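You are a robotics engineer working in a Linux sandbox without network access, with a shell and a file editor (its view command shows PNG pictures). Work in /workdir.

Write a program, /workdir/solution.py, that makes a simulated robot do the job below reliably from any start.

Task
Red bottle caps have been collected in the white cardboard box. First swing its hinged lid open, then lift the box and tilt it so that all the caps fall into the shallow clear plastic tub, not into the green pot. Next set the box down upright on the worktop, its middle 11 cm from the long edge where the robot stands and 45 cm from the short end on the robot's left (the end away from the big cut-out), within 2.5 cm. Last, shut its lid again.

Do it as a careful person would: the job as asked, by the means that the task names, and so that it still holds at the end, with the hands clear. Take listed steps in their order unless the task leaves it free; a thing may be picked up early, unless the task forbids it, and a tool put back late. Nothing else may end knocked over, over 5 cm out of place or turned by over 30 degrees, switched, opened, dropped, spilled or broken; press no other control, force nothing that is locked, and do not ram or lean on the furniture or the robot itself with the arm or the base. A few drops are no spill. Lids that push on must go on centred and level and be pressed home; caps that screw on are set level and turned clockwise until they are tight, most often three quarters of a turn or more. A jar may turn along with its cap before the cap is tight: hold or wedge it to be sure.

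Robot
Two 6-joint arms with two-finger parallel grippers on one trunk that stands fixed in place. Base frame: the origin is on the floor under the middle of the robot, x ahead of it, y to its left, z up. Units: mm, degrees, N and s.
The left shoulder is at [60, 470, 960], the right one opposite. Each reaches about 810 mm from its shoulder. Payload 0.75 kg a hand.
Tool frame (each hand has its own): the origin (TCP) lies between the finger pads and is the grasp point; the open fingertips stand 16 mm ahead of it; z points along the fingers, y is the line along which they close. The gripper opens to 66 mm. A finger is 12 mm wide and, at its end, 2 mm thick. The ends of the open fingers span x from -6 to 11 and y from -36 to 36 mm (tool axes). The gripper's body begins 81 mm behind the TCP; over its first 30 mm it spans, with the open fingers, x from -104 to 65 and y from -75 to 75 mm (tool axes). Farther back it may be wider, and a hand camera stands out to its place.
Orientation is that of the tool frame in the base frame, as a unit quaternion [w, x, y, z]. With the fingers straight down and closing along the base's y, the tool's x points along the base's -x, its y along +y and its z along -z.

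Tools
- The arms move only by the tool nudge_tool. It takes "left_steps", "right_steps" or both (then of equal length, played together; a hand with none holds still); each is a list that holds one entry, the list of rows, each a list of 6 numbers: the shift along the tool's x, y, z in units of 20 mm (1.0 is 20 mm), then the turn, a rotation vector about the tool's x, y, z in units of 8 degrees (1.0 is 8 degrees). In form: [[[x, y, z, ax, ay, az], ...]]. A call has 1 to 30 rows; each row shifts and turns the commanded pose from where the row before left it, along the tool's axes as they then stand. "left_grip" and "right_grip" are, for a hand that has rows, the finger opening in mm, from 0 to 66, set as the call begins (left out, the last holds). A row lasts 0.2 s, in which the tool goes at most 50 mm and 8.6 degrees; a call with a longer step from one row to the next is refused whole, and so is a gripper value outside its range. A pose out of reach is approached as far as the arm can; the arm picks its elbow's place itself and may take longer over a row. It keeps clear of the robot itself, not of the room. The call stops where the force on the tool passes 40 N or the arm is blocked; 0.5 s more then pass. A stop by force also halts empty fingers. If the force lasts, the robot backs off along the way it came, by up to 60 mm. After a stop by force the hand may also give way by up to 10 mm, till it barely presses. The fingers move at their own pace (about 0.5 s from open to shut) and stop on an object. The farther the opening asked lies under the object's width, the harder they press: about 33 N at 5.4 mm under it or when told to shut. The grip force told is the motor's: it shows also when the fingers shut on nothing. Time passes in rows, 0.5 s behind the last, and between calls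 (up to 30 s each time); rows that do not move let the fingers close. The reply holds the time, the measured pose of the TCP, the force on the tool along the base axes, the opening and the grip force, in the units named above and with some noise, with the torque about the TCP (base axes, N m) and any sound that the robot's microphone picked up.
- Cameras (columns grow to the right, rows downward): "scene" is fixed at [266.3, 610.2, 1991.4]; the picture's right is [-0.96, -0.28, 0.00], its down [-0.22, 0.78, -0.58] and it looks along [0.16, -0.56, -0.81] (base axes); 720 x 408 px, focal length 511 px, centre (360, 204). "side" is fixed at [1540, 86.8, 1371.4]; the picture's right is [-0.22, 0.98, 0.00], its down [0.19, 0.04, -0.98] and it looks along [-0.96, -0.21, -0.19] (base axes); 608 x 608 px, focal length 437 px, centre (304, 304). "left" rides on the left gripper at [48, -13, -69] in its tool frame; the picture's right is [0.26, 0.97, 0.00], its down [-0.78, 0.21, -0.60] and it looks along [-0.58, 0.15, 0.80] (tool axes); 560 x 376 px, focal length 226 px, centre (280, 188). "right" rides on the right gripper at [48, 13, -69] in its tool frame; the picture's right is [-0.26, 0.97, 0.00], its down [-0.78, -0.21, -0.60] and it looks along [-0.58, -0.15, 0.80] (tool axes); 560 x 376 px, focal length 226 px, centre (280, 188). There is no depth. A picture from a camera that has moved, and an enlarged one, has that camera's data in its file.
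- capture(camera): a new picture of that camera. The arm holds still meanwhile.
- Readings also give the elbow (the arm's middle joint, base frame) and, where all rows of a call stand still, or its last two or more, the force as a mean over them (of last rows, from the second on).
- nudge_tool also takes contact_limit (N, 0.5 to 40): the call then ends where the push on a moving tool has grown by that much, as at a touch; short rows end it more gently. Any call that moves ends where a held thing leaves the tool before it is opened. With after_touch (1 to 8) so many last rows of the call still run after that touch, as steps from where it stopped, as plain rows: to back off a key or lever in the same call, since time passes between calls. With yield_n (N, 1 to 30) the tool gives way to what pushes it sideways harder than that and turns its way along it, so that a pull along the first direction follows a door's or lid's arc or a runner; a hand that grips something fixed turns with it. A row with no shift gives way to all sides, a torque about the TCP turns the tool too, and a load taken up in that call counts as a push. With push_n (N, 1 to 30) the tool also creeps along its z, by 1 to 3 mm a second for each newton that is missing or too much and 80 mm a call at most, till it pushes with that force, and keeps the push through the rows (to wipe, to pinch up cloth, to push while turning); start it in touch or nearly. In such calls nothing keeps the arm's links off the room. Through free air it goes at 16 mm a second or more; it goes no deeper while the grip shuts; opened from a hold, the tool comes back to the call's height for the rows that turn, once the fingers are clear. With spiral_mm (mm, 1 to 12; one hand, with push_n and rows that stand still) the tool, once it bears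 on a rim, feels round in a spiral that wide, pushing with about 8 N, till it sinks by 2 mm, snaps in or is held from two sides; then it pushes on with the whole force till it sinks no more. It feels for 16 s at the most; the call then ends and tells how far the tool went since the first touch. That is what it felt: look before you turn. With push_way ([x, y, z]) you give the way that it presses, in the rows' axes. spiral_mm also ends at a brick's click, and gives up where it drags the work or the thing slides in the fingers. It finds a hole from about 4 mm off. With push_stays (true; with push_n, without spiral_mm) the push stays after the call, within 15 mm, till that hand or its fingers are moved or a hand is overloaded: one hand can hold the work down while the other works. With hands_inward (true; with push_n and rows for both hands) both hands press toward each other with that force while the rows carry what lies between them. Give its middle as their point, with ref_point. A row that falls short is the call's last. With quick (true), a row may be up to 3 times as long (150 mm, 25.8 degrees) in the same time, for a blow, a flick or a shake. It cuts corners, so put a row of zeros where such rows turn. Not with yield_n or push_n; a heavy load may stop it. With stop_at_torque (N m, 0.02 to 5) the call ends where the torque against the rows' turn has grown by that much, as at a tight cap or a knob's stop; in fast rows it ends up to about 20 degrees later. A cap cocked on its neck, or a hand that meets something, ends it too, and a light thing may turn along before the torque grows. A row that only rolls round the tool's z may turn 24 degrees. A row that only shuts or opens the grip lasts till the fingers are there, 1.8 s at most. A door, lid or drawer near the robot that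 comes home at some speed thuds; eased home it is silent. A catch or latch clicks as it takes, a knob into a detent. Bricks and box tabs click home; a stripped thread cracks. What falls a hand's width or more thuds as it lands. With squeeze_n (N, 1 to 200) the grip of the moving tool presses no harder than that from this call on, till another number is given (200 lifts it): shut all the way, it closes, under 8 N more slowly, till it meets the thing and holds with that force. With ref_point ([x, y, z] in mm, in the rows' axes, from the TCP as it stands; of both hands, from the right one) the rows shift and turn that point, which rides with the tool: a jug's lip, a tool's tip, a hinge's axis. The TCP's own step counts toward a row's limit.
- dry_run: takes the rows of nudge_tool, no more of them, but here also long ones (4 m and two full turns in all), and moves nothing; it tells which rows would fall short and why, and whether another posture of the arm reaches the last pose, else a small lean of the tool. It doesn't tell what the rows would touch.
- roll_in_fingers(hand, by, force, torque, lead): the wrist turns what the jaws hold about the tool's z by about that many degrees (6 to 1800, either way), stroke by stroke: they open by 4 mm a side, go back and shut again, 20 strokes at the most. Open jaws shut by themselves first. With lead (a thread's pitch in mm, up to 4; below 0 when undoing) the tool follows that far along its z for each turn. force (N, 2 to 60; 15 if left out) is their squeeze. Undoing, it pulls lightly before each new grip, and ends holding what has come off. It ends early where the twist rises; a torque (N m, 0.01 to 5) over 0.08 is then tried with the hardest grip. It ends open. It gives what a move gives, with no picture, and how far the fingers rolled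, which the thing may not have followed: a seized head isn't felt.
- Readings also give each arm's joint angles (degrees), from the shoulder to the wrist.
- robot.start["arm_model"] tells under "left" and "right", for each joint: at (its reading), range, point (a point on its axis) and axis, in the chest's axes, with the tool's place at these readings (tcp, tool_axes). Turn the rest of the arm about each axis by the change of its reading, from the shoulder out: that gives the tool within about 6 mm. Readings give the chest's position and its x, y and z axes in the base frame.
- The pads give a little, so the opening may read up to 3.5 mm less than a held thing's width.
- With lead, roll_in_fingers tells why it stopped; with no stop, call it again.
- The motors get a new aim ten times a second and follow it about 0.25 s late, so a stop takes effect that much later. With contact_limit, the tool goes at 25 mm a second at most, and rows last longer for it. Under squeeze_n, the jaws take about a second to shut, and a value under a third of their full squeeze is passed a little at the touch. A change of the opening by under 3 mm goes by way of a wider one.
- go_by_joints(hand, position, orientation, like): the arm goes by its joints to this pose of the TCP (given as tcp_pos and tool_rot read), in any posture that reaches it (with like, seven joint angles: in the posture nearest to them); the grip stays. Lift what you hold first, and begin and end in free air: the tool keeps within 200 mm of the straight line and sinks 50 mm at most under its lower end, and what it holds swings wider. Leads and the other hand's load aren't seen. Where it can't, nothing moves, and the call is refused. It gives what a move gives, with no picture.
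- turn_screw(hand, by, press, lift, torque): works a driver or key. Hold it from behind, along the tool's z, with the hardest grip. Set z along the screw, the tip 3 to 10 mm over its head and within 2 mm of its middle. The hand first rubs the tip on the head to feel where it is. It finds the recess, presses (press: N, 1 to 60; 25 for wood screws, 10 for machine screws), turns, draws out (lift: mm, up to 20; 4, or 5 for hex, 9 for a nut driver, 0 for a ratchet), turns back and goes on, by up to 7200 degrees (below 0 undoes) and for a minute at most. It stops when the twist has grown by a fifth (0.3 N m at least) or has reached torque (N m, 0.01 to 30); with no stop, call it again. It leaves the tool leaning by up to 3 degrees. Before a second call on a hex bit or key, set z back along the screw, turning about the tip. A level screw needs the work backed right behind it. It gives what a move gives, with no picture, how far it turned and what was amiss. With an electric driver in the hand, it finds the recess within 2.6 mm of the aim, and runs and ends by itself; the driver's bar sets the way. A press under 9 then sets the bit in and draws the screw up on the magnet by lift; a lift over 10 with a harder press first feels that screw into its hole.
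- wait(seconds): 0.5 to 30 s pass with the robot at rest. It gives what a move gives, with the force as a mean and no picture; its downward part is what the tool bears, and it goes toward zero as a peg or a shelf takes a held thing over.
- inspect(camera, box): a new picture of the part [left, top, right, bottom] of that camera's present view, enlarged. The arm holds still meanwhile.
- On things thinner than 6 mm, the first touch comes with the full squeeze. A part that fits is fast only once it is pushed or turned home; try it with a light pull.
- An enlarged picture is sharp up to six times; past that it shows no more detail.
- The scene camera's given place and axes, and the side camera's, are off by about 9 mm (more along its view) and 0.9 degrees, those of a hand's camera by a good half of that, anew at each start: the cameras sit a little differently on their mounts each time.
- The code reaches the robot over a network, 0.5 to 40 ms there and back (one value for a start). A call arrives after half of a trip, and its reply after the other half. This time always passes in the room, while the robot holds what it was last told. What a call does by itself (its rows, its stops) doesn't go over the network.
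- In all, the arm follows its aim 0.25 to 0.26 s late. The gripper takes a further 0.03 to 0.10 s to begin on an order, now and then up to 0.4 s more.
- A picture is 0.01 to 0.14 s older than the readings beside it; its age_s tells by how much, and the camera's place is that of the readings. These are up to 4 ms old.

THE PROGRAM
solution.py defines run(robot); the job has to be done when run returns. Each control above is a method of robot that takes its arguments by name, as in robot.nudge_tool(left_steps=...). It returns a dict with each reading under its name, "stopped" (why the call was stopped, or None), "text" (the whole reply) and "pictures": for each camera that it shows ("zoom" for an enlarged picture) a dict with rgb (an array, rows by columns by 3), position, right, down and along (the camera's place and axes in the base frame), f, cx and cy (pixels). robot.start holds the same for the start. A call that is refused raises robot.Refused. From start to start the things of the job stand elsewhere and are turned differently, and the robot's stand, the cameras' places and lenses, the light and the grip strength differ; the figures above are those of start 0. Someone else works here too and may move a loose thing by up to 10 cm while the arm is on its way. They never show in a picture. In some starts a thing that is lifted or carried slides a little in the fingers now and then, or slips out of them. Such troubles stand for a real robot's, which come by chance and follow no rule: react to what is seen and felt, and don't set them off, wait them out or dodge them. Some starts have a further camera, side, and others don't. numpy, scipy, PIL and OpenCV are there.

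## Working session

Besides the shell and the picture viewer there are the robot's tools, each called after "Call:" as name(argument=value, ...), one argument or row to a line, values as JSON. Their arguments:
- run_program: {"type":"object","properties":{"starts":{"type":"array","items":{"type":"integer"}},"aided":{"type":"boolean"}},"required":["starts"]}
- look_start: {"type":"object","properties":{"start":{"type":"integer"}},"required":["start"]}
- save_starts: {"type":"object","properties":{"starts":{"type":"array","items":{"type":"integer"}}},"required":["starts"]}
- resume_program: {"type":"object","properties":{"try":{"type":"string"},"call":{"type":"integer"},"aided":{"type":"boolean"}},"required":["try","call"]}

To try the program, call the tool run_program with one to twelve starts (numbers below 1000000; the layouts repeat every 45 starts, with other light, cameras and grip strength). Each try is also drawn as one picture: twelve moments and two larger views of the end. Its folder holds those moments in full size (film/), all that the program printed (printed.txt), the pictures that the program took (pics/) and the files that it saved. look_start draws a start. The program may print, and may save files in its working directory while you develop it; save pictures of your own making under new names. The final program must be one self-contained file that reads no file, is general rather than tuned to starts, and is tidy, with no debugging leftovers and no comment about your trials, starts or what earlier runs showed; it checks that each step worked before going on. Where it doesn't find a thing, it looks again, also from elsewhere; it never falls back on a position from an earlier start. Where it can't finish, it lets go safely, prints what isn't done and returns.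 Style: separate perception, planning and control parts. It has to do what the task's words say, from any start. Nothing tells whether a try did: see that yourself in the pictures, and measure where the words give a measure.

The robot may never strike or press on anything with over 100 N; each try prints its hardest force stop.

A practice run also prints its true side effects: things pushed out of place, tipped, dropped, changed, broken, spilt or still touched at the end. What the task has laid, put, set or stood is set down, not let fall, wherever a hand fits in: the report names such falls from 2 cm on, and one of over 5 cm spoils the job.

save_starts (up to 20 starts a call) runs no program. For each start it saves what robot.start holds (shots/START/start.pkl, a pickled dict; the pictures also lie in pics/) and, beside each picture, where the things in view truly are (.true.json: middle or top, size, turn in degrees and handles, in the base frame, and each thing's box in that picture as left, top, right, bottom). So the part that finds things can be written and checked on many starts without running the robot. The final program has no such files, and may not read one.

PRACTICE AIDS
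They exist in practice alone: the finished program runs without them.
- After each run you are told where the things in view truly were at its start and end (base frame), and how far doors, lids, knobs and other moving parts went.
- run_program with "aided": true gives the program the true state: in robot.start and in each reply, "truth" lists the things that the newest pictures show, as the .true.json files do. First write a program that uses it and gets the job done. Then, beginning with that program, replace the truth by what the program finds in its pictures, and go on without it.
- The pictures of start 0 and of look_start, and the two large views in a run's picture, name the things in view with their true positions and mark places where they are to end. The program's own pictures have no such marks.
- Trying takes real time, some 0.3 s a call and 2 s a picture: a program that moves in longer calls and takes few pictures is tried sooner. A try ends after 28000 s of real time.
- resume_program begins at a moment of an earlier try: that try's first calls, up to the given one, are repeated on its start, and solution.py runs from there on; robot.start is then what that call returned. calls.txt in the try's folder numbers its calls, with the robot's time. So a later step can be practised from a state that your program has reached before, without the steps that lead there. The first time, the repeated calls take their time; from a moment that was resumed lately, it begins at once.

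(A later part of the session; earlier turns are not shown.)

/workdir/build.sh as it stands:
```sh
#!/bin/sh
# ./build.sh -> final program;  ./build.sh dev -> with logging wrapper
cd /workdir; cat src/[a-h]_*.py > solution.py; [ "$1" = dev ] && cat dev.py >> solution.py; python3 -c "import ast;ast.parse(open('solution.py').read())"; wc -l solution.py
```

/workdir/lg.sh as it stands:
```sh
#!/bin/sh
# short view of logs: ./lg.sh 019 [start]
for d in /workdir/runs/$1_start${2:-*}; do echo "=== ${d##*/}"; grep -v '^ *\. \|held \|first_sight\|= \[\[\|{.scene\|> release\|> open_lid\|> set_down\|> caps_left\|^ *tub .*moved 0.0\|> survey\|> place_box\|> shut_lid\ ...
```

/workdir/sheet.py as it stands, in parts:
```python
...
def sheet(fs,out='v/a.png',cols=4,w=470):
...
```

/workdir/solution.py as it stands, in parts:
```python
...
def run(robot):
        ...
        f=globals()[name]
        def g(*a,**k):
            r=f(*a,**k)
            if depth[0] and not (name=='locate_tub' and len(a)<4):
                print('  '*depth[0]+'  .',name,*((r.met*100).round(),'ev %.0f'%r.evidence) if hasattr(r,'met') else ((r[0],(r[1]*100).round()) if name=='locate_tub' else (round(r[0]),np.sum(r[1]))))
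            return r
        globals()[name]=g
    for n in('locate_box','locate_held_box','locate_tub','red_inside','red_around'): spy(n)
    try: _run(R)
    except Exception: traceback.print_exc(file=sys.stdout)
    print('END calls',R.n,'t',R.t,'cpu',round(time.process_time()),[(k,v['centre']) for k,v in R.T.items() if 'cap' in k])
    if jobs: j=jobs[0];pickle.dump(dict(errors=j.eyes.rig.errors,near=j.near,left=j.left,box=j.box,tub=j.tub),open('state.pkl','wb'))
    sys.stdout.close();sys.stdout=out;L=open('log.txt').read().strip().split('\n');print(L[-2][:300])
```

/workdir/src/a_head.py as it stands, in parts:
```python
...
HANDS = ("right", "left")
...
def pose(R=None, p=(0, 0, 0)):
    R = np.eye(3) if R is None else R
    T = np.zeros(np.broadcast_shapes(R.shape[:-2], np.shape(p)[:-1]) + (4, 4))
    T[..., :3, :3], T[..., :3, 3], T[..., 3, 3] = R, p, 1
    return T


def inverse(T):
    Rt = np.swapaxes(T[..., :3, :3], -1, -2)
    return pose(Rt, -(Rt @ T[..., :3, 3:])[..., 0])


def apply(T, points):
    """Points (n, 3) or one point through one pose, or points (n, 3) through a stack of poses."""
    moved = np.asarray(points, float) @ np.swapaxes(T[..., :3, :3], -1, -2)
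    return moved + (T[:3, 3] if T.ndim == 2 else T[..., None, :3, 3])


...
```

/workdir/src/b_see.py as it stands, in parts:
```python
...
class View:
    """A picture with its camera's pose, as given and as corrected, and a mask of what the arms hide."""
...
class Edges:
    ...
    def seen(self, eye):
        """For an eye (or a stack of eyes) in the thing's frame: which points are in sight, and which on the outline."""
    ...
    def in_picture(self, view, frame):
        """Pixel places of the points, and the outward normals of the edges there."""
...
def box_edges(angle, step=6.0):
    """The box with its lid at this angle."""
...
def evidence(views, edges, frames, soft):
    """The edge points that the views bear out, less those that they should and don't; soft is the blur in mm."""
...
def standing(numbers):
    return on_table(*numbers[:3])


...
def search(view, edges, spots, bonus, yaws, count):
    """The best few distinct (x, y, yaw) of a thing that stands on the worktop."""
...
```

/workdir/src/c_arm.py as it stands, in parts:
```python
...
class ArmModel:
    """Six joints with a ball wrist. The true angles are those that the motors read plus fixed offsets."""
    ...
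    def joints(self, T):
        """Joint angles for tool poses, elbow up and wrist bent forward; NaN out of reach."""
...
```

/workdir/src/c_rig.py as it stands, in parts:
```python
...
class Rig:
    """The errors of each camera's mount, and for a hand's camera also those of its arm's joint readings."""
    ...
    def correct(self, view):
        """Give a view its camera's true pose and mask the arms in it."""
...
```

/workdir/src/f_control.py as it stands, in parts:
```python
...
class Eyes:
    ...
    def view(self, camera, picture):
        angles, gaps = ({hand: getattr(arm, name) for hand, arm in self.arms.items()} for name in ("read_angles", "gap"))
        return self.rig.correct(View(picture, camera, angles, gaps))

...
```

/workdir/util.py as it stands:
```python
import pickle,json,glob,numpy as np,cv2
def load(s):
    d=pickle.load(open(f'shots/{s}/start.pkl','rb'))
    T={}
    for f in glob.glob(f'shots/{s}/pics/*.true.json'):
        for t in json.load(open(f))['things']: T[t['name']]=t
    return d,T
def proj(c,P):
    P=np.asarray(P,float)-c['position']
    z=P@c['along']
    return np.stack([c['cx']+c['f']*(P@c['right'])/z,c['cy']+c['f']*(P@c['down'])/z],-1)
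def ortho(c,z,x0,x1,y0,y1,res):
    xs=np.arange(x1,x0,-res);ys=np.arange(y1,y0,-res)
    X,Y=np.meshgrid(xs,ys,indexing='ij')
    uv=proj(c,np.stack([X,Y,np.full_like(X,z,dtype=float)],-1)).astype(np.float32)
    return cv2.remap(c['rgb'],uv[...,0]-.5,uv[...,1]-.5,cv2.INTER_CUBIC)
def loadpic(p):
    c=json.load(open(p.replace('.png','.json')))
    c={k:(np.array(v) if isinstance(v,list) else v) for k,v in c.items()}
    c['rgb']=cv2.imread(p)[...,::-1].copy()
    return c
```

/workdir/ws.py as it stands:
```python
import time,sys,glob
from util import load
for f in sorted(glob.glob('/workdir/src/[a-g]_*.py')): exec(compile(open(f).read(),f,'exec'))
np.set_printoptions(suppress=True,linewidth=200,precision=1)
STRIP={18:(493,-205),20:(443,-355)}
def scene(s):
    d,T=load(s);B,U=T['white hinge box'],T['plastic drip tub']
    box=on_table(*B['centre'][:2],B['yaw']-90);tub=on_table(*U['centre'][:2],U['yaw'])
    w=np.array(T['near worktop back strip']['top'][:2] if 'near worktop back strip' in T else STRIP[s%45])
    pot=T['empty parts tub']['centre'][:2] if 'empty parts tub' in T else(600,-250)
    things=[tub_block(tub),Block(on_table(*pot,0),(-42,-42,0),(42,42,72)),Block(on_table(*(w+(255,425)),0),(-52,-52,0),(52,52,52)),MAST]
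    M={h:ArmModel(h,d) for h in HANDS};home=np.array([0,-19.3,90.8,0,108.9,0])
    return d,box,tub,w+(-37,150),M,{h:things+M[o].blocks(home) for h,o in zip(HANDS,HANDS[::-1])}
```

```bash
cd /workdir && python3 score.py 023
```

```text
92 (2) ysPTssPs mark 14 words 22 moved 102.4 tub slide 9/8 side  Done: th t 266.1 cpu 50
100 (10) yVsPTssPs mark 14 words 22 moved 17.8 54.8 tub slide 3/2 side  Done: th t 309.7 cpu 78
104 (14) ysPTs mark 19 words 17 moved tub slide 3/1 side  Done: th t 181.9 cpu 29
111 (21) ysPTs mark 14 words 22 moved tub slide 5/1 side  Done: th t 188.9 cpu 34
114 (24) ysPTs mark 14 words 22 moved tub slide 2/1 side  Done: th t 201.5 cpu 32
120 (30) ysPTs mark 16 words 20 moved tub slide 5/1 side  Done: th t 206.6 cpu 35
123 (33) ysPTs mark 14 words 22 moved tub slide 3/1 side  Done: th t 187.4 cpu 41
124 (34) ysPTs mark 18 words 18 moved tub slide 8/8 side  Done: th t 195.3 cpu 33
126 (36) ysPPTPssPs mark 19 words 17 moved 80.1 tub slide 3/2 side  Done: th t 346.4 cpu 70
129 (39) ysPPTs mark 17 words 19 moved tub slide 4/3 side  Done: th t 245.4 cpu 45
131 (41) ysPTPs mark 19 words 17 moved tub slide 5/2 side  Done: th t 233.2 cpu 46
134 (44) ysPTssPs mark 16 words 20 moved 53.0 tub slide 3/2 side  Done: th t 246.1 cpu 49
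```

```bash
cd /workdir && python3 - <<'E'
import pickle,glob
no=[];yes=[]
for f in sorted(glob.glob('shots/*/start.pkl'),key=lambda f:int(f.split('/')[1])):
    d=pickle.load(open(f,'rb'));(yes if 'side' in d['pictures'] else no).append(int(f.split('/')[1]))
print('no side',no,len(yes))
E
grep -L "'side'" runs/0{17,19,20,23}_*/log.txt; ./lg.sh 023 126; ./lg.sh 023 92
```

```text
no side [] 60
=== 023_start126
 box [477.6 -97.7 179. ] tub [502.5 162.5 46.2] near 323.1 left 242 | TRUE [470, -92] yaw -180 lid -0 tub [491, 168]
 > swing call 44 t 75 ('right', 0.11, 142)
 box [488.3 -97.4 179. ] lid 138 moved 11.4 off [ 73.8 110.5] | TRUE [481, -91] yaw -180 lid 138.2 [59]
> pick_up call 59 t 102.5 ('right', 2.59, None, ([ 404.6, -108. , 90. ]), ([74., 0., 76.]), ([ 0., -64., -77.]))
 box [ 405.6 -107.8 90.1] lid 150 moved 1.1 off [ -9. 100.1] | TRUE [398, -103] yaw 91 lid 150 [88]
> pick_up call 88 t 149.5 ('left', 1.64, ([-58., 40., 20.]), ([ 405.6, -107.8, 90. ]), ([-15., 74., 76.]), ([-77., 0., -64.]))
 = [-58. 40. 20.]
 box [ 405.9 -109.2 90.1] lid 150 moved 1.6 off [-8.7 98.8] | TRUE [399, -104] yaw 91 lid 150 [139]
 > pick_up call 149 t 216.4 ('right', 0.23, None, ([ 414.6, -208. , 90. ]), ([74., 0., 76.]), ([ 0., -64., -77.]))
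 box [ 414.2 -207.2 90. ] lid 150 moved 0.8 off [-0.3 0.7] | TRUE [408, -201] yaw 91 lid 150 [181]
> finish call 181 t 247.5
 > swing call 181 t 247.5 ('right', 0.08, 0)
 box [ 413.8 -286.7 90.1] lid 0 moved 80.1 off [ -0.8 -78.8] | TRUE [409, -280] yaw 91 lid -0 [198]
 box [ 413.6 -286.7 90.1] lid 0 moved 0.3 off [ -0.9 -78.8] | TRUE [409, -280] yaw 91 lid -0 [201]
 > swing call 201 t 275.1 ('right', 0.4, 142)
 box [ 413.6 -295.7 90.1] lid 136 moved 8.8 off [ -1. -87.7] | TRUE [409, -289] yaw 90 lid 136.3 [216]
 > pick_up call 216 t 293.9 ('right', 0.23, None, ([ 414.6, -208. , 90. ]), ([74., 15., 76.]), ([ 0., -50., -87.]))
 box [ 415. -208.1 89.9] lid 150 moved 0.6 off [ 0.4 -0.1] | TRUE [409, -202] yaw 91 lid 149.9 [243]
 > swing call 243 t 322.5 ('right', 0.08, 0)
 box [ 415.1 -207.7 89.9] lid 0 moved 0.4 off [0.5 0.3] | TRUE [409, -202] yaw 91 lid -0 [255]
 box [ 415.1 -207.6 89.9] lid 0 moved 0.1 off [0.6 0.3] | TRUE [409, -202] yaw 91 lid -0 [258]
Done: the caps are in the tub, and the box stands shut at its place.
END calls 262 t 346.4 cpu 70 [('brush wash bottle cap', [441, 141, 940])]
=== 023_start92
 box [ 427. -133.8 -179.4] tub [423. 140.9 49.6] near 271.5 left 304.4 | TRUE [420, -135] yaw -180 lid -0 tub [419, 139]
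 > swing call 43 t 69.8 ('right', 0.13, 142)
 box [ 435.5 -133.4 -179.7] lid 138 moved 9 off [72.6 12.2] | TRUE [429, -134] yaw -180 lid 137.5 [59]
> pick_up call 59 t 97.4 ('right', 1.15, ([ 45., 270., 45.]), ([ 363. , -145.6, -180. ]), ([-15., -74., 76.]), ([-77., 0., -64.]))
 = [ 45. 270. 45.]
 box [ 362.2 -146.2 179.7] lid 138 moved 1.5 off [-0.8 -0.6] | TRUE [355, -147] yaw 179 lid 137.9 [114]
> finish call 124 t 163.7
 > swing call 124 t 163.7 ('right', 0.13, 0)
 box [ 458.4 -170.3 -178.6] lid 0 moved 102.4 off [ 95.5 -24.7] | TRUE [451, -172] yaw -179 lid -0 [144]
 box [ 458.5 -170.2 -178.6] lid 0 moved 0.1 off [ 95.5 -24.6] | TRUE [451, -172] yaw -179 lid -0 [147]
 > swing call 147 t 193.1 ('right', 0.1, 142)
 box [ 467.9 -169.6 -178.9] lid 139 moved 10 off [104.9 -24. ] | TRUE [460, -171] yaw -180 lid 138.9 [162]
 > pick_up call 162 t 212.2 ('right', 0.24, None, ([ 363. , -145.6, 90. ]), ([74., 15., 76.]), ([ 0., -34., -94.]))
 box [ 361.4 -146.8 90.2] lid 145 moved 2.3 off [-1.6 -1.2] | TRUE [354, -147] yaw 89 lid 145.4 [191]
 > swing call 191 t 240.4 ('right', 0.09, 0)
 box [ 361.3 -146.9 90. ] lid 0 moved 0.6 off [-1.7 -1.3] | TRUE [354, -147] yaw 89 lid -0 [206]
 box [ 361.2 -146.6 90. ] lid 0 moved 0.3 off [-1.7 -1.1] | TRUE [354, -147] yaw 89 lid -0 [209]
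Done: the caps are in the tub, and the box stands shut at its place.
END calls 213 t 266.1 cpu 50 [('brush wash bottle cap', [387, 115, 932])]
```

```bash
cd /workdir && python3 - <<'E'
import glob,re,numpy as np
for f in sorted(glob.glob('runs/0[12][0-9]_*/log.txt')):
    L=open(f).read().split('\n');prev=None;last=''
    for l in L:
        if '> ' in l and 'call' in l and 'find' not in l: last=l.strip()[:60]
        m=re.search(r'box .*TRUE \[([-\d.]+), ([-\d.]+),.*yaw ([-\d]+) .*lid ([-\d.]+)',l)
        if m:
            p=np.array(m.groups(),float)
            if prev is not None and np.hypot(*(p-prev)[:2])>25 and 'swing' in last:
                a=np.radians(prev[2]);d=(p-prev)[:2]
                print(f.split('/')[1],'world',d,'box frame',(d@[np.cos(a),np.sin(a)]).round(),(d@[-np.sin(a),np.cos(a)]).round(),'dyaw',p[2]-prev[2],'lid',prev[3],p[3],last)
            prev=p
E
sed -n '124,146p' runs/023_start92/calls.txt | cut -c1-220; ls runs/023_start92/pics | tail -60 | head -30
```

```text
017_start1 world [-13. -58.] box frame -58.0 12.0 dyaw 0.0 lid 137.3 -0.0 > swing call 112 t 152.6 ('right', 0.09, 0)
017_start3 world [10. 63.] box frame 7.0 -63.0 dyaw 1.0 lid 139.2 -0.0 > swing call 114 t 156.9 ('right', 0.15, 0)
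019_start13 world [  9. -96.] box frame -96.0 -9.0 dyaw 0.0 lid 150.0 -0.0 > swing call 136 t 173.0 ('right', 0.07, 0)
023_start100 world [  4. -54.] box frame -54.0 -4.0 dyaw 0.0 lid 134.9 -0.0 > swing call 127 t 208.5 ('right', 0.08, 0)
023_start126 world [  1. -79.] box frame -79.0 0.0 dyaw 0.0 lid 150.0 -0.0 > swing call 181 t 247.5 ('right', 0.08, 0)
023_start134 world [ 25. -47.] box frame -47.0 -25.0 dyaw 0.0 lid 140.4 -0.0 > swing call 113 t 150.0 ('right', 0.12, 0)
023_start92 world [ 96. -25.] box frame -96.0 23.0 dyaw -358.0 lid 137.9 -0.0 > swing call 124 t 163.7 ('right', 0.13, 0)
124 163.7 s capture
125 167.8 s nudge_tool
126 169.2 s nudge_tool
127 170.2 s nudge_tool
128 170.9 s nudge_tool
129 171.6 s nudge_tool
130 171.6 s inspect
131 171.7 s inspect
132 171.7 s capture
133 174.1 s nudge_tool
134 174.8 s nudge_tool
135 175.5 s nudge_tool
136 179.7 s nudge_tool
137 183.6 s nudge_tool
138 184.8 s nudge_tool
139 184.8 s inspect
140 184.9 s inspect
141 184.9 s capture
142 187.4 s inspect
143 187.4 s inspect
144 187.4 s capture
145 193.1 s nudge_tool
146 193.1 s inspect
178_right.json
178_right.png
184_zoom.json
184_zoom.png
185_zoom.json
185_zoom.png
186_right.json
186_right.png
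191_zoom.json
191_zoom.png
192_zoom.json
192_zoom.png
193_right.json
193_right.png
200_zoom.json
200_zoom.png
201_zoom.json
201_zoom.png
202_zoom.json
202_zoom.png
203_zoom.json
203_zoom.png
206_zoom.json
206_zoom.png
207_zoom.json
207_zoom.png
210_zoom.json
210_zoom.png
211_zoom.json
211_zoom.png
```

```bash
cd /workdir && ./build.sh dev && sed -i "s/^    try: _run(R)/    robot.start['pictures'].pop('side',None)\n    try: _run(R)/" solution.py && tail -8 solution.py | cut -c1-100
```

```text
1874 solution.py
        globals()[name]=g
    for n in('locate_box','locate_held_box','locate_tub','red_inside','red_around'): spy(n)
    robot.start['pictures'].pop('side',None)
    try: _run(R)
    except Exception: traceback.print_exc(file=sys.stdout)
    print('END calls',R.n,'t',R.t,'cpu',round(time.process_time()),[(k,v['centre']) for k,v in R.T.i
    if jobs: j=jobs[0];pickle.dump(dict(errors=j.eyes.rig.errors,near=j.near,left=j.left,box=j.box,t
    sys.stdout.close();sys.stdout=out;L=open('log.txt').read().strip().split('\n');print(L[-2][:300]
```

Call:
run_program(
  starts=[143,148,153,177,139,163,135,178],
  aided=true,
)

```text
start 143: the program ran to its end; ended at 321 s after 206 calls; force stops 0; side effects: none; picture: runs/024_start143/film.png
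truly, at the start (base frame, mm): white hinge box lid middle [544.0, 25.0, 1020.0], turned to -0.0 degrees (shut 0.0, open 150.0); white hinge box middle [544.0, 28.0, 969.0], turned 0.0 degrees; plastic drip tub middle [403.0, 253.0, 945.0], turned -118.0 degrees; near worktop back strip top [443.0, -155.0, 920.0], turned 90.0 degrees; empty parts tub middle [601.0, -270.0, 955.0], turned 90.0 degrees
truly, at the end (base frame, mm): white hinge box lid middle [409.0, -5.0, 1020.0], turned to -0.0 degrees (shut 0.0, open 150.0); white hinge box middle [409.0, -2.0, 969.0], turned -1.0 degrees; plastic drip tub middle [402.0, 254.0, 945.0], turned -118.0 degrees; brush wash bottle cap middle [425.0, 302.0, 932.0], turned -37.0 degrees; brush wash bottle cap middle [351.0, 231.0, 940.0], turned -57.0 degrees; near worktop back strip top [443.0, -155.0, 920.0], turned 90.0 degrees; empty parts tub middle [601.0, -270.0, 955.0], turned 90.0 degrees
truly, parts that move: white hinge box lid turns from 0 (shut) to 150 (open) degrees: -0 at the start, -0 to 149.9 on the way, -0 at the end
Done: the caps are in the tub, and the box stands shut at its place.

start 148: the program ran to its end; ended at 201 s after 129 calls; force stops 0; side effects: none; picture: runs/024_start148/film.png
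truly, at the start (base frame, mm): white hinge box lid middle [557.0, -53.0, 1020.0], turned to -0.0 degrees (shut 0.0, open 150.0); white hinge box middle [557.0, -56.0, 969.0], turned 180.0 degrees; plastic drip tub middle [459.0, 206.0, 945.0], turned 114.0 degrees; near worktop back strip top [493.0, -205.0, 920.0], turned 90.0 degrees; empty parts tub middle [600.0, -388.0, 955.0], turned 90.0 degrees
truly, at the end (base frame, mm): white hinge box lid middle [456.0, -49.0, 1020.0], turned to -0.0 degrees (shut 0.0, open 150.0); white hinge box middle [456.0, -52.0, 969.0], turned 180.0 degrees; plastic drip tub middle [460.0, 206.0, 945.0], turned 113.0 degrees; brush wash bottle cap middle [464.0, 267.0, 932.0], turned -46.0 degrees; brush wash bottle cap middle [447.0, 141.0, 941.0], turned 122.0 degrees; near worktop back strip top [493.0, -205.0, 920.0], turned 90.0 degrees; empty parts tub middle [600.0, -388.0, 955.0], turned 90.0 degrees
truly, parts that move: white hinge box lid turns from 0 (shut) to 150 (open) degrees: -0 at the start, -0 to 150 on the way, -0 at the end; pull-out oak board slides from 0 (shut) to 300 (open) mm: 0 at the start, 0 to 0 on the way, 0 at the end
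Done: the caps are in the tub, and the box stands shut at its place.

start 153: the program ran to its end; ended at 270 s after 160 calls; force stops 0; side effects: none; picture: runs/024_start153/film.png
truly, at the start (base frame, mm): white hinge box lid middle [467.0, -158.0, 1020.0], turned to -0.0 degrees (shut 0.0, open 150.0); white hinge box middle [464.0, -158.0, 969.0], turned 89.0 degrees; plastic drip tub middle [438.0, 234.0, 945.0], turned 67.0 degrees; near worktop back strip top [493.0, -205.0, 920.0], turned 90.0 degrees; empty parts tub middle [600.0, -380.0, 955.0], turned 90.0 degrees
truly, at the end (base frame, mm): white hinge box lid middle [455.0, -55.0, 1020.0], turned to -0.0 degrees (shut 0.0, open 150.0); white hinge box middle [455.0, -58.0, 969.0], turned 179.0 degrees; plastic drip tub middle [439.0, 237.0, 945.0], turned 67.0 degrees; brush wash bottle cap middle [450.0, 231.0, 932.0], turned -97.0 degrees; brush wash bottle cap middle [495.0, 270.0, 940.0], turned -96.0 degrees; near worktop back strip top [493.0, -205.0, 920.0], turned 90.0 degrees; empty parts tub middle [600.0, -380.0, 955.0], turned 90.0 degrees
truly, parts that move: white hinge box lid turns from 0 (shut) to 150 (open) degrees: -0 at the start, -0 to 150 on the way, -0 at the end; pull-out oak board slides from 0 (shut) to 300 (open) mm: 0 at the start, 0 to 0 on the way, 0 at the end
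Done: the caps are in the tub, and the box stands shut at its place.

start 177: the program ran to its end; ended at 305 s after 177 calls; force stops 0; side effects: hinge box was dragged, not carried; picture: runs/024_start177/film.png
truly, at the start (base frame, mm): white hinge box lid middle [506.0, -39.0, 1020.0], turned to -0.0 degrees (shut 0.0, open 150.0); white hinge box middle [503.0, -39.0, 969.0], turned 90.0 degrees; plastic drip tub middle [469.0, 280.0, 945.0], turned -97.0 degrees; near worktop back strip top [443.0, -255.0, 920.0], turned 90.0 degrees; empty parts tub middle [585.0, -370.0, 955.0], turned 90.0 degrees
truly, at the end (base frame, mm): white hinge box lid middle [487.0, 23.0, 1020.0], turned to -0.0 degrees (shut 0.0, open 150.0); white hinge box middle [484.0, 22.0, 969.0], turned 110.0 degrees; plastic drip tub middle [469.0, 280.0, 945.0], turned -97.0 degrees; near worktop back strip top [443.0, -255.0, 920.0], turned 90.0 degrees; empty parts tub middle [585.0, -370.0, 955.0], turned 90.0 degrees
truly, parts that move: white hinge box lid turns from 0 (shut) to 150 (open) degrees: -0 at the start, -0 to -0 on the way, -0 at the end; pull-out oak board slides from 0 (shut) to 300 (open) mm: 0 at the start, 0 to 0 on the way, 0 at the end
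Not done: open the lid, pour the caps out, set the box down at its place, shut the lid, get every cap into the tub (the lid does not stay open).

start 139: the program ran to its end; ended at 185 s after 117 calls; force stops 0; side effects: none; picture: runs/024_start139/film.png
truly, at the start (base frame, mm): white hinge box lid middle [467.0, -73.0, 1020.0], turned to -0.0 degrees (shut 0.0, open 150.0); white hinge box middle [470.0, -73.0, 969.0], turned -90.0 degrees; plastic drip tub middle [410.0, 189.0, 945.0], turned 64.0 degrees; near worktop back strip top [443.0, -205.0, 920.0], turned 90.0 degrees; empty parts tub middle [550.0, -393.0, 955.0], turned 90.0 degrees
truly, at the end (base frame, mm): white hinge box lid middle [405.0, -50.0, 1020.0], turned to -0.0 degrees (shut 0.0, open 150.0); white hinge box middle [408.0, -49.0, 969.0], turned -89.0 degrees; plastic drip tub middle [409.0, 187.0, 945.0], turned 64.0 degrees; brush wash bottle cap middle [416.0, 144.0, 940.0], turned -30.0 degrees; brush wash bottle cap middle [389.0, 196.0, 932.0], turned 100.0 degrees; near worktop back strip top [443.0, -205.0, 920.0], turned 90.0 degrees; empty parts tub middle [550.0, -393.0, 955.0], turned 90.0 degrees
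truly, parts that move: white hinge box lid turns from 0 (shut) to 150 (open) degrees: -0 at the start, -0 to 138.5 on the way, -0 at the end; pull-out oak board slides from 0 (shut) to 300 (open) mm: 0 at the start, 0 to 0 on the way, 0 at the end
Done: the caps are in the tub, and the box stands shut at its place.

start 163: the program ran to its end; ended at 552 s after 343 calls; force stops 0; side effects: none; picture: runs/024_start163/film.png
truly, at the start (base frame, mm): white hinge box lid middle [518.0, -111.0, 1020.0], turned to -0.0 degrees (shut 0.0, open 150.0); white hinge box middle [518.0, -114.0, 969.0], turned 180.0 degrees; plastic drip tub middle [577.0, 185.0, 945.0], turned 177.0 degrees; near worktop back strip top [593.0, -305.0, 920.0], turned 90.0 degrees; empty parts tub middle [662.0, -420.0, 955.0], turned 90.0 degrees
truly, at the end (base frame, mm): white hinge box lid middle [548.0, -346.0, 1073.0], turned to 136.7 degrees (shut 0.0, open 150.0); white hinge box middle [544.0, -214.0, 969.0], turned -178.0 degrees; plastic drip tub middle [576.0, 184.0, 945.0], turned 177.0 degrees; brush wash bottle cap middle [518.0, 185.0, 941.0], turned -136.0 degrees; brush wash bottle cap middle [628.0, 207.0, 932.0], turned -66.0 degrees; near worktop back strip top [593.0, -305.0, 920.0], turned 90.0 degrees; empty parts tub middle [662.0, -420.0, 955.0], turned 90.0 degrees
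truly, parts that move: white hinge box lid turns from 0 (shut) to 150 (open) degrees: -0 at the start, -0 to 150 on the way, 136.7 at the end; pull-out oak board slides from 0 (shut) to 300 (open) mm: 0 at the start, 0 to 0 on the way, 0 at the end
Not done: shut the lid, get every cap into the tub (the box does not get to its place).

start 135: the program ran to its end; ended at 235 s after 157 calls; force stops 0; side effects: none; picture: runs/024_start135/film.png
truly, at the start (base frame, mm): white hinge box lid middle [550.0, -2.0, 1020.0], turned to -0.0 degrees (shut 0.0, open 150.0); white hinge box middle [550.0, -5.0, 969.0], turned -179.0 degrees; plastic drip tub middle [543.0, 251.0, 945.0], turned 8.0 degrees; near worktop back strip top [543.0, -155.0, 920.0], turned 90.0 degrees; empty parts tub middle [650.0, -318.0, 955.0], turned 90.0 degrees
truly, at the end (base frame, mm): white hinge box lid middle [506.0, 4.0, 1020.0], turned to -0.0 degrees (shut 0.0, open 150.0); white hinge box middle [506.0, 1.0, 969.0], turned -180.0 degrees; plastic drip tub middle [543.0, 252.0, 945.0], turned 8.0 degrees; brush wash bottle cap middle [569.0, 289.0, 932.0], turned -93.0 degrees; brush wash bottle cap middle [561.0, 266.0, 941.0], turned -178.0 degrees; near worktop back strip top [543.0, -155.0, 920.0], turned 90.0 degrees; empty parts tub middle [650.0, -318.0, 955.0], turned 90.0 degrees
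truly, parts that move: white hinge box lid turns from 0 (shut) to 150 (open) degrees: -0 at the start, -0 to 150 on the way, -0 at the end
Done: the caps are in the tub, and the box stands shut at its place.

start 178: the program ran to its end; ended at 186 s after 114 calls; force stops 0; side effects: none; picture: runs/024_start178/film.png
truly, at the start (base frame, mm): white hinge box lid middle [504.0, 76.0, 1020.0], turned to -0.0 degrees (shut 0.0, open 150.0); white hinge box middle [501.0, 76.0, 969.0], turned 90.0 degrees; plastic drip tub middle [535.0, 284.0, 945.0], turned -130.0 degrees; near worktop back strip top [493.0, -105.0, 920.0], turned 90.0 degrees
truly, at the end (base frame, mm): white hinge box lid middle [460.0, 50.0, 1020.0], turned to -0.0 degrees (shut 0.0, open 150.0); white hinge box middle [457.0, 50.0, 969.0], turned 90.0 degrees; plastic drip tub middle [534.0, 284.0, 945.0], turned -130.0 degrees; brush wash bottle cap middle [475.0, 265.0, 932.0], turned 31.0 degrees; brush wash bottle cap middle [534.0, 346.0, 940.0], turned 58.0 degrees; near worktop back strip top [493.0, -105.0, 920.0], turned 90.0 degrees
truly, parts that move: white hinge box lid turns from 0 (shut) to 150 (open) degrees: -0 at the start, -0 to 135.4 on the way, -0 at the end; pull-out oak board slides from 0 (shut) to 300 (open) mm: 0 at the start, 0 to 0 on the way, 0 at the end
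Done: the caps are in the tub, and the box stands shut at its place.
```

```bash
cd /workdir; python3 score.py 024; ./lg.sh 024 177; grep "scene'" runs/024_start177/log.txt | cut -c1-500
```

```text
135 (0) yssPTPs mark 16 words 20 moved 18.1 tub slide 5/2 -  Done: th t 234.5 cpu 30
139 (4) ysPTs mark 18 words 18 moved tub slide 3/1 -  Done: th t 184.0 cpu 23
143 (8) yssPPTssPs mark 19 words 17 moved 18.2 68.8 tub slide 4/8 -  Done: th t 320.9 cpu 53
148 (13) yssPTs mark 16 words 20 moved tub slide 24/2 -  Done: th t 200.4 cpu 25
153 (18) yVsPPTs mark 17 words 22 moved 16.1 tub slide 10/1 -  Done: th t 269.0 cpu 68
163 (28) yssPsPsPsPsPsPsPPTPssPsPsPsPsPL mark 64 words 71 moved 56.8 tub slide 10/3 - {'Trouble the box does not get to its place'} Not done t 552.0 cpu 95
177 (42) yssssVsssVsssL mark 154 words 136 moved tub slide 0/0 - {'Trouble the lid does not stay open'} Not done t 305.3 cpu 76
178 (43) ysPTs mark 17 words 19 moved tub slide 3/2 -  Done: th t 185.8 cpu 27
=== 024_start177
 box [502. -49.3 -1.5] tub [472.4 270.7 82.3] near 313.4 left 339.7 | TRUE [503, -39] yaw 0 lid -0 tub [469, 280]
 > swing call 41 t 70.9 ('right', 1.48, 142)
 box [503.3 -48.6 -1.9] lid 49 moved 2.3 off [98.4 61.6] | TRUE [503, -39] yaw 0 lid -0 [48]
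 > swing call 49 t 88.1 ('right', 0.11, 142)
 box [501.6 -49.1 -1.1] lid 48 moved 3.2 off [96.7 61.2] | TRUE [503, -39] yaw 0 lid -0 [53]
 box [501.6 -49.1 -1.1] lid 48 moved 0.1 off [96.7 61.2] | TRUE [503, -39] yaw 0 lid -0 [59]
 > swing call 59 t 100.9 ('right', 0.11, 142)
 box [501.6 -49.1 -1.1] lid 48 moved 0.1 off [96.6 61.2] | TRUE [503, -39] yaw 0 lid -0 [72]
 > swing call 72 t 117.7 ('right', 0.11, 142)
 box [501.6 -49.1 -1.1] lid 48 moved 0.1 off [96.7 61.2] | TRUE [503, -39] yaw 0 lid -0 [84]
 > shove call 84 t 133.6
 box [501.7 -49.1 -1.1] lid 48 moved 0.2 off [96.8 61.2] | TRUE [503, -39] yaw 0 lid -0 [91]
 box [483.1 12.8 19.6] lid 52 moved 6.6 off [ 78.2 123.1] | TRUE [484, 22] yaw 20 lid -0 [94]
 = True
 > swing call 94 t 176.6 ('left', 0.12, 142)
 box [483.2 12.9 19.7] lid 52 moved 0.2 off [ 78.3 123.2] | TRUE [484, 22] yaw 20 lid -0 [109]
 > swing call 109 t 198.5 ('left', 0.12, 142)
 box [483.2 12.9 19.7] lid 52 moved 0.1 off [ 78.3 123.2] | TRUE [484, 22] yaw 20 lid -0 [121]
 > swing call 121 t 214.1 ('left', 0.12, 142)
 box [483.2 12.9 19.7] lid 52 moved 0.1 off [ 78.3 123.2] | TRUE [484, 22] yaw 20 lid -0 [133]
 > shove call 133 t 229.9
 box [483.3 12.5 19.6] lid 0 moved 0.6 off [ 78.4 122.8] | TRUE [484, 22] yaw 20 lid -0 [141]
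 = True
 > swing call 142 t 257.7 ('left', 1.56, 142)
 > swing call 151 t 270.3 ('left', 0.12, 142)
 box [483.2 12.9 19.7] lid 52 moved 0.2 off [ 78.3 123.2] | TRUE [484, 22] yaw 20 lid -0 [164]
 > swing call 164 t 284.3 ('left', 0.12, 142)
 box [483.2 12.9 19.7] lid 52 moved 0.2 off [ 78.3 123.2] | TRUE [484, 22] yaw 20 lid -0 [176]
 X open_lid: Trouble the lid does not stay open
> let_go call 176 t 299.9
Not done: open the lid, pour the caps out, set the box down at its place, shut the lid, get every cap into the tub (the lid does not stay open).
END calls 177 t 305.3 cpu 76 []
   {'scene': array([-21. ,  -2.7,  19.4,  -0.1,   0.5,   0.3]), 'right': array([ 1.4,  4. , -2. ,  0.2, -0.2, -0.2, -1.4,  0.3, -0. ,  0.1,  2.6,  0.4]), 'left': array([  6.8,  -2.1, -13. ,   0.3,   0.1,   0. ,   0.7,   0.3,  -0.6,  -4.1,  -0.9,  -0.4])} 2
```

```bash
cd /workdir && ./lg.sh 024 163; grep "scene'" runs/024_start163/log.txt | cut -c1-500; ./lg.sh 024 153 | head -3
```

```text
=== 024_start163
 box [ 519.2 -118.5 89.3] tub [580. 180.1 -2.8] near 468.2 left 291.1 | TRUE [518, -114] yaw 90 lid -0 tub [577, 185]
 > swing call 40 t 76.4 ('left', 0.77, 60)
 box [ 520. -127. 92.4] lid 54 moved 13 off [-39.8 31.9] | TRUE [519, -122] yaw 92 lid 53.9 [55]
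 > swing call 55 t 104.1 ('right', 0.11, 142)
 box [ 520. -128. 92.] lid 141 moved 0.9 off [-39.7 31. ] | TRUE [519, -122] yaw 92 lid 139.7 [70]
> pick_up call 70 t 126.3 ('right', 3.62, None, ([549.7, -58.9, 165. ]), ([74., 0., 76.]), ([ 0., -64., -77.]))
 > swing call 78 t 143.5 ('right', 0.11, 142)
> pick_up call 83 t 153.6 ('right', 3.62, None, ([549.7, -58.9, 165. ]), ([74., 0., 76.]), ([ 0., -64., -77.]))
 > swing call 91 t 168.5 ('right', 0.11, 142)
> pick_up call 99 t 180.1 ('right', 3.62, None, ([549.7, -58.9, 165. ]), ([74., 0., 76.]), ([ 0., -64., -77.]))
 > swing call 105 t 193.7 ('right', 0.12, 142)
> pick_up call 110 t 203.3 ('right', 3.62, None, ([549.7, -58.9, 165. ]), ([74., 0., 76.]), ([ 0., -64., -77.]))
 > swing call 116 t 216.7 ('right', 0.12, 142)
> pick_up call 121 t 225.8 ('right', 3.62, None, ([549.7, -58.9, 165. ]), ([74., 0., 76.]), ([ 0., -64., -77.]))
 > swing call 127 t 239 ('right', 0.11, 142)
> pick_up call 132 t 248.3 ('right', 3.62, None, ([549.7, -58.9, 165. ]), ([74., 0., 76.]), ([ 0., -64., -77.]))
 > swing call 137 t 260.7 ('right', 0.12, 142)
> pick_up call 144 t 271.3 ('right', 3.62, None, ([549.7, -58.9, 165. ]), ([74., 0., 76.]), ([ 0., -64., -77.]))
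 box [552.8 -60.2 165.5] lid 147 moved 4.1 off [-6.9 98.8] | TRUE [550, -54] yaw 164 lid 150 [171]
> pick_up call 171 t 311.4 ('left', 2.65, ([ 58., 260., 20.]), ([549.7, -58.9, 165. ]), ([-15., -74., 76.]), ([-87., 0., -50.]))
 box [552.3 -58.8 164.4] lid 149 moved 3.4 off [ -7.4 100.2] | TRUE [550, -54] yaw 164 lid 150 [176]
 = [ 58. 260. 20.]
 box [553.4 -60.9 165.5] lid 147 moved 5 off [-6.3 98. ] | TRUE [551, -56] yaw 165 lid 149.9 [212]
 > pick_up call 221 t 372.5 ('right', 0.29, None, ([ 559.7, -158.9, 90. ]), ([74., 0., 76.]), ([ 0., -64., -77.]))
 box [ 560.8 -160.4 89.5] lid 150 moved 2.7 off [ 1. -1.5] | TRUE [559, -155] yaw 90 lid 150 [249]
> finish call 249 t 413.6
 > swing call 249 t 413.6 ('right', 0.07, 0)
 box [ 543.6 -214.3 89.8] lid 0 moved 56.8 off [-16.1 -55.3] | TRUE [543, -208] yaw 90 lid -0 [264]
 box [ 543.4 -213.9 90. ] lid 0 moved 0.8 off [-16.3 -54.9] | TRUE [543, -208] yaw 90 lid -0 [266]
 > swing call 266 t 440.6 ('right', 0.57, 142)
 box [ 544.7 -220.8 91.1] lid 138 moved 9 off [-15.1 -61.9] | TRUE [544, -214] yaw 92 lid 136.7 [282]
 > pick_up call 282 t 461 ('right', 0.24, None, ([ 559.7, -158.9, 90. ]), ([15., 74., 76.]), ([ 34., -0., -94.]))
 > swing call 287 t 470.7 ('right', 0.02, 142)
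 > pick_up call 294 t 481.2 ('right', 0.24, None, ([ 559.7, -158.9, 90. ]), ([15., 74., 76.]), ([ 34., -0., -94.]))
 > swing call 301 t 491.2 ('right', 0.02, 142)
 > pick_up call 307 t 500.1 ('right', 0.24, None, ([ 559.7, -158.9, 90. ]), ([15., 74., 76.]), ([ 34., -0., -94.]))
 > swing call 314 t 509.8 ('right', 0.02, 142)
 > pick_up call 321 t 519.4 ('right', 0.24, None, ([ 559.7, -158.9, 90. ]), ([15., 74., 76.]), ([ 34., -0., -94.]))
 > swing call 328 t 529.2 ('right', 0.02, 142)
 > pick_up call 334 t 538.1 ('right', 0.24, None, ([ 559.7, -158.9, 90. ]), ([15., 74., 76.]), ([ 34., -0., -94.]))
 X place_box: Trouble the box does not get to its place
 X finish: Trouble the box does not get to its place
> let_go call 342 t 548.8
Not done: shut the lid, get every cap into the tub (the box does not get to its place).
END calls 343 t 552 cpu 95 [('brush wash bottle cap', [628, 207, 932])]
   {'scene': array([-10.5,   3.5,  -6.1,  -0.9,  -0.3,  -0.4]), 'right': array([-4.5, -5. , -0.1, -0.4, -0.1, -0.1, -2.5, -0.5,  0.5,  4.8,  0.9, -2.6]), 'left': array([ 0.5,  1.2, -4.1,  0.3,  0.2,  0.2,  1. , -0.2,  0.1, -3.7, -0.9,  0.3])} 2
=== 024_start153
 box [ 466.7 -158.8 -0.4] tub [441. 236.3 67.1] near 367.5 left 396.8 | TRUE [464, -158] yaw -1 lid -0 tub [438, 234]
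 > shove call 41 t 73.8
```

```bash
cd /workdir && sed -n '70,92p' runs/024_start163/log.txt | cut -c1-150 >/dev/null; grep -n -A3 'pick_up call 70\|swing call 78\|pick_up call 282\|swing call 287' runs/024_start163/log.txt | cut -c1-140; grep -A3 'swing call 41\|swing call 49' runs/024_start177/log.txt | cut -c1-140; ls runs/024_start177/pics | grep png | sed -n '20,36p' | tr '\n' ' '; ls runs/024_start163/pics | grep png | awk -F_ '($1>72 && $1<84)||($1>283&&$1<294)' | tr '\n' ' '; cat sheet.py
```

```text
20:> pick_up call 70 t 126.3 ('right', 3.62, None, array([549.7, -58.9, 165. ]), array([74.,  0., 76.]), array([  0., -64., -77.]))
21-      . locate_box [36. 57.] ev 77
22-  box [ 520.4 -127.7   91.5] lid 48.0 moved 1.2 off [-39.4  31.2] | TRUE [519.0, -122.0, 969.0] yaw 92 tilt 0 lid 139.7 tub [577.0, 185.0
23-> open_lid call 78 t 143.5
24:  > swing call 78 t 143.5 ('right', 0.11, 142)
25-        . locate_box [49. 19.] ev 98
26-    box [ 519.9 -128.1   92. ] lid 141.0 moved 1.3 off [-39.8  30.8] | TRUE [519.0, -122.0, 969.0] yaw 92 tilt 0 lid 139.7 tub [577.0, 18
27-> open_lid call 83 t 153.6
--
153:    > pick_up call 282 t 461.0 ('right', 0.24, None, array([ 559.7, -158.9,   90. ]), array([15., 74., 76.]), array([ 34.,  -0., -94.]))
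154-          . locate_box [45. 35.] ev 116
155-      box [ 544.6 -220.9   91.6] lid 121.0 moved 0.9 off [-15.2 -61.9] | TRUE [544.0, -214.0, 969.0] yaw 92 tilt 0 lid 136.7 tub [576.0,
156-    > open_lid call 287 t 470.7
157:      > swing call 287 t 470.7 ('right', 0.02, 142)
158-            . locate_box [51. 19.] ev 87
159-        box [ 544.6 -220.3   91.5] lid 137.0 moved 0.7 off [-15.1 -61.4] | TRUE [544.0, -214.0, 969.0] yaw 92 tilt 0 lid 136.7 tub [576.
160-    > pick_up call 294 t 481.2 ('right', 0.24, None, array([ 559.7, -158.9,   90. ]), array([15., 74., 76.]), array([ 34.,  -0., -94.]))
  > swing call 41 t 70.9 ('right', 1.48, 142)
        . locate_box [19. 38.] ev 95
    box [503.3 -48.6  -1.9] lid 49.0 moved 2.3 off [98.4 61.6] | TRUE [503.0, -39.0, 969.0] yaw 0 tilt 0 lid -0.0 tub [469.0, 280.0] [48] 1s
  > swing call 49 t 88.1 ('right', 0.11, 142)
        . locate_box [39.  5.] ev 69
    box [501.6 -49.1  -1.1] lid 48.0 moved 3.2 off [96.7 61.2] | TRUE [503.0, -39.0, 969.0] yaw 0 tilt 0 lid -0.0 tub [469.0, 280.0] [53] 1s
        . locate_box [39.  3.] ev 77
041_left.png 046_left.png 048_left.png 051_scene.png 052_scene.png 059_zoom.png 060_right.png 065_zoom.png 066_right.png 073_zoom.png 074_right.png 081_zoom.png 082_right.png 088_zoom.png 089_right.png 092_zoom.png 093_right.png 078_zoom.png 079_right.png 286_zoom.png 287_right.png import sys,glob,cv2,numpy as np
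def sheet(fs,out='v/a.png',cols=4,w=470):
    ims=[]
    for f in fs:
        im=cv2.imread(f);k=w/max(im.shape[:2]);im=cv2.resize(im,None,fx=k,fy=k,interpolation=cv2.INTER_AREA if k<1 else cv2.INTER_CUBIC)
        cv2.putText(im,f.split('/')[-1][:-4],(4,16),0,.55,(0,255,255),2);ims.append(im)
    rows=[]
    for i in range(0,len(ims),cols):
        r=ims[i:i+cols];H=max(x.shape[0] for x in r);R=np.zeros((H,w*cols,3),np.uint8)
        for j,x in enumerate(r): R[:x.shape[0],j*w:j*w+x.shape[1]]=x[:,:w]
        rows.append(R)
    cv2.imwrite(out,np.vstack(rows))
if __name__=='__main__':
    d=glob.glob(f'runs/{sys.argv[1]}*')[0]
    fs=sorted(f for f in glob.glob(d+'/pics/*.png') if not f.split('/')[-1].startswith('000'))
    print([f.split('/')[-1] for f in fs])
    a=sys.argv[2:]
    if a: fs=eval('fs['+a[0]+']') if ':' in a[0] else [fs[int(i)] for i in a[0].split(',')]
    sheet(fs,cols=int(a[1]) if len(a)>1 else 4,w=int(a[2]) if len(a)>2 else 400)
```

```bash
cd /workdir && ls runs/024_start177/pics | sed -n '60,68p'; cat runs/024_start177/pics/059_zoom.json; echo; python3 - <<'E'
from sheet import sheet
a='runs/024_start177/pics/';b='runs/024_start163/pics/'
sheet([a+'059_zoom.png',a+'060_right.png',b+'078_zoom.png',b+'079_right.png',b+'286_zoom.png',b+'287_right.png'],cols=2,w=480)
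E
du -sh runs; df -h . | tail -1
```

```text
074_right.png
081_zoom.json
081_zoom.png
082_right.json
082_right.png
088_zoom.json
088_zoom.png
089_right.json
089_right.png
{"position": [1275.7, -326.9, 1878.9], "right": [0.1121, 0.9937, 0.0], "down": [0.6385, -0.0721, -0.7662], "along": [-0.7614, 0.0859, -0.6426], "f": 1108.1, "cx": 170.2, "cy": 46.7, "age_s": 0.087}
1.9G	runs
/dev/vda        252G  3.6G   78G   5% /
```

View /workdir/v/a.png

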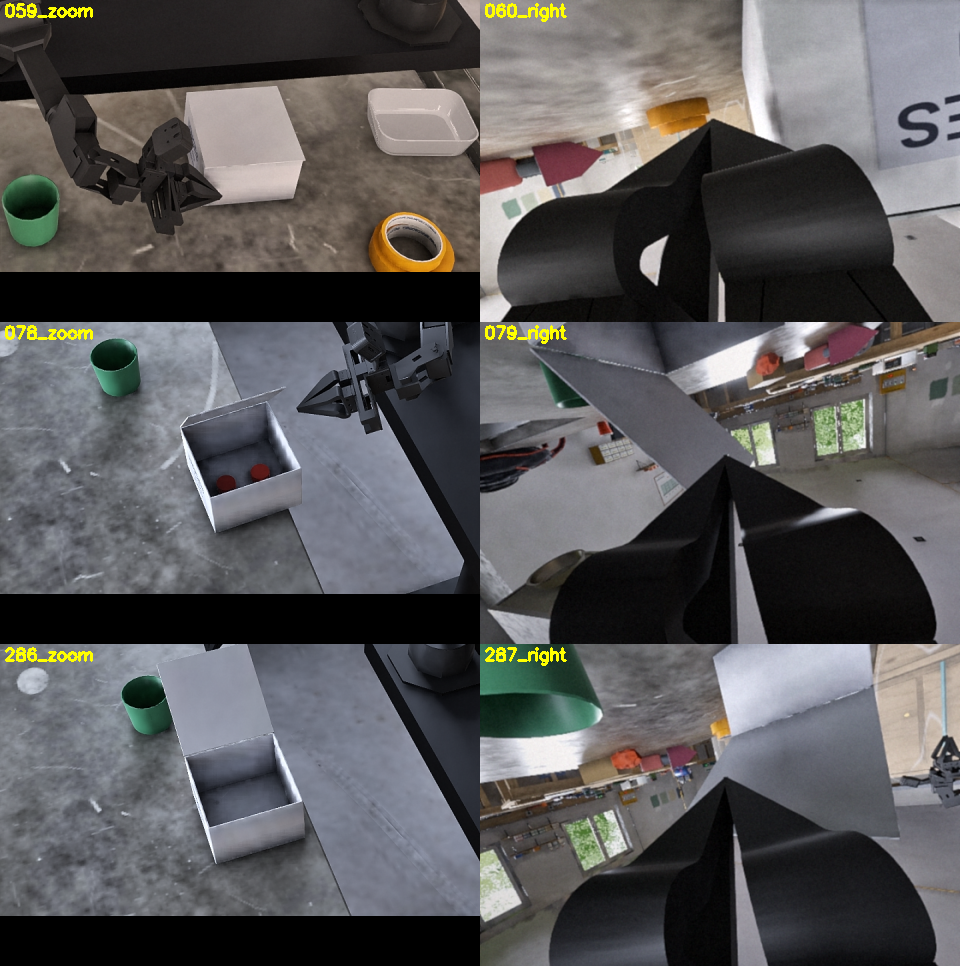

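```bash
cd /workdir && cat > ds.py <<'E'
"""offline sightings: cases(run dir) -> (views, estimate, truth, previous estimate, label)"""
from ws import *
import re,pickle,os
from util import loadpic
HOME=np.array([0,-19.3,90.8,0,108.9,0])
def cases(d,only=None,side=True):
    s=int(d.split('start')[1]);st=pickle.load(open(d+'/state.pkl','rb'));start=load(s%45)[0]
    pics=sorted(f for f in glob.glob(d+'/pics/*.png') if not os.path.basename(f).startswith('000'))
    calls=[l.split() for l in open(d+'/calls.txt') if l[0].isdigit()]
    at={int(c[0]):f for c,f in zip([c for c in calls if c[3] in('capture','inspect')],pics)}
    first={c:loadpic(f'{d}/pics/000_{c}.png') for c in st['errors']}
    M={h:ArmModel(h,dict(start,pictures=first)) for h in HANDS}
    rig=Rig(M,st['errors']);rig.errors=st['errors']
    for h in HANDS: M[h].offsets=st['errors'][h][6:]
    prev=None;label='';n=0
    for l in open(d+'/log.txt'):
        if '> ' in l and 'call' in l: label=l.split()[1];n=0
        m=re.search(r'box \[([^\]]*)\] lid ([\d.]+) .*TRUE \[([-\d.]+), ([-\d.]+),.*yaw ([-\d]+) .*lid ([-\d.]+) .*\[(\d+)\] ',l)
        if not m: continue
        est=np.array(m[1].split()+[m[2]],float);tr=np.array(m.groups()[2:6],float);c=int(m[7]);n+=1
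        fs=[];k=c
        while k in at and len(fs)<3:
            cam=at[k].split('_')[-1][:-4]
            if cam in HANDS and fs: break
            p=loadpic(at[k]) if only is None or c in only else None
            if p is None: break
            if cam=='zoom': cam=min((x for x in first if x not in HANDS),key=lambda x:np.linalg.norm(first[x]['position']-p['position']))
            fs.append((cam,p));k-=1
            if cam=='scene': break
        if fs:
            q={h:HOME for h in HANDS};gap={h:66. for h in HANDS}
            if fs[0][0] in HANDS:
                h=fs[0][0];q[h]=M[h].joints(View(fs[0][1]).given@inverse(M[h].camera));gap[h]=40. if label in('pick_up','release') else 0.
            yield [rig.correct(View(p,cam,q,gap)) for cam,p in fs[::-1] if side or cam!='side'],est,tr,prev,f'{d[5:]}:{c}:{label}{n}'
        prev=est
def draw(view,frame,lid,col=(0,255,0),im=None):
    if im is None:
        im=view.rgb[...,::-1].copy();im[view.mask>0]=im[view.mask>0]//2+np.uint8([60,0,0])
    e=box_edges(lid);vis,_=e.seen(apply(inverse(frame),view.pose[:3,3]))
    for u in e.in_picture(view,frame)[0][vis]:
        if np.abs(u).max()<5000: cv2.circle(im,tuple(u.astype(int).tolist()),1,col,-1)
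    return im
def tile(ims,cols,w=480,out='v/a.png'):
    ims=[cv2.resize(i,None,fx=w/max(i.shape[:2]),fy=w/max(i.shape[:2]),interpolation=cv2.INTER_AREA) for i in ims];H=max(i.shape[0] for i in ims)
    S=np.zeros((H*((len(ims)+cols-1)//cols),w*cols,3),np.uint8)
    for k,i in enumerate(ims): S[k//cols*H:k//cols*H+i.shape[0],k%cols*w:k%cols*w+i.shape[1]]=i
    cv2.imwrite(out,S)
E
cat > t18.py <<'E'
from ds import *
ims=[]
for d,only in(('runs/024_start177',[48]),('runs/024_start163',[78,287])):
    for views,est,tr,prev,lab in cases(d,only):
        print(lab,est,tr,prev);A=np.arange(0,151,6.)
        for v in views:
            print(' ',v.camera,np.array([evidence([v],box_edges(a),standing(est)[None],2.0)[0] for a in A]).round().astype(int))
            ims.append(draw(v,standing(est),round(tr[3]),(0,255,0),draw(v,standing(est),est[3],(0,0,255))))
tile(ims,2,520)
E
python3 t18.py
```

```text
024_start177:48:swing1 [503.3 -48.6  -1.9  49. ] [503. -39.   0.  -0.] None
  scene [67 28 15 14 12 13 15 24 89 33 36 19 19 19 19 19 20 19 28 30 31 31 31 31 30 26]
  right [22 22 21 20 21 22 22 22 22 22 22 21 21 26 20 19 19 19 20 21 22 22 22 22 22 22]
```

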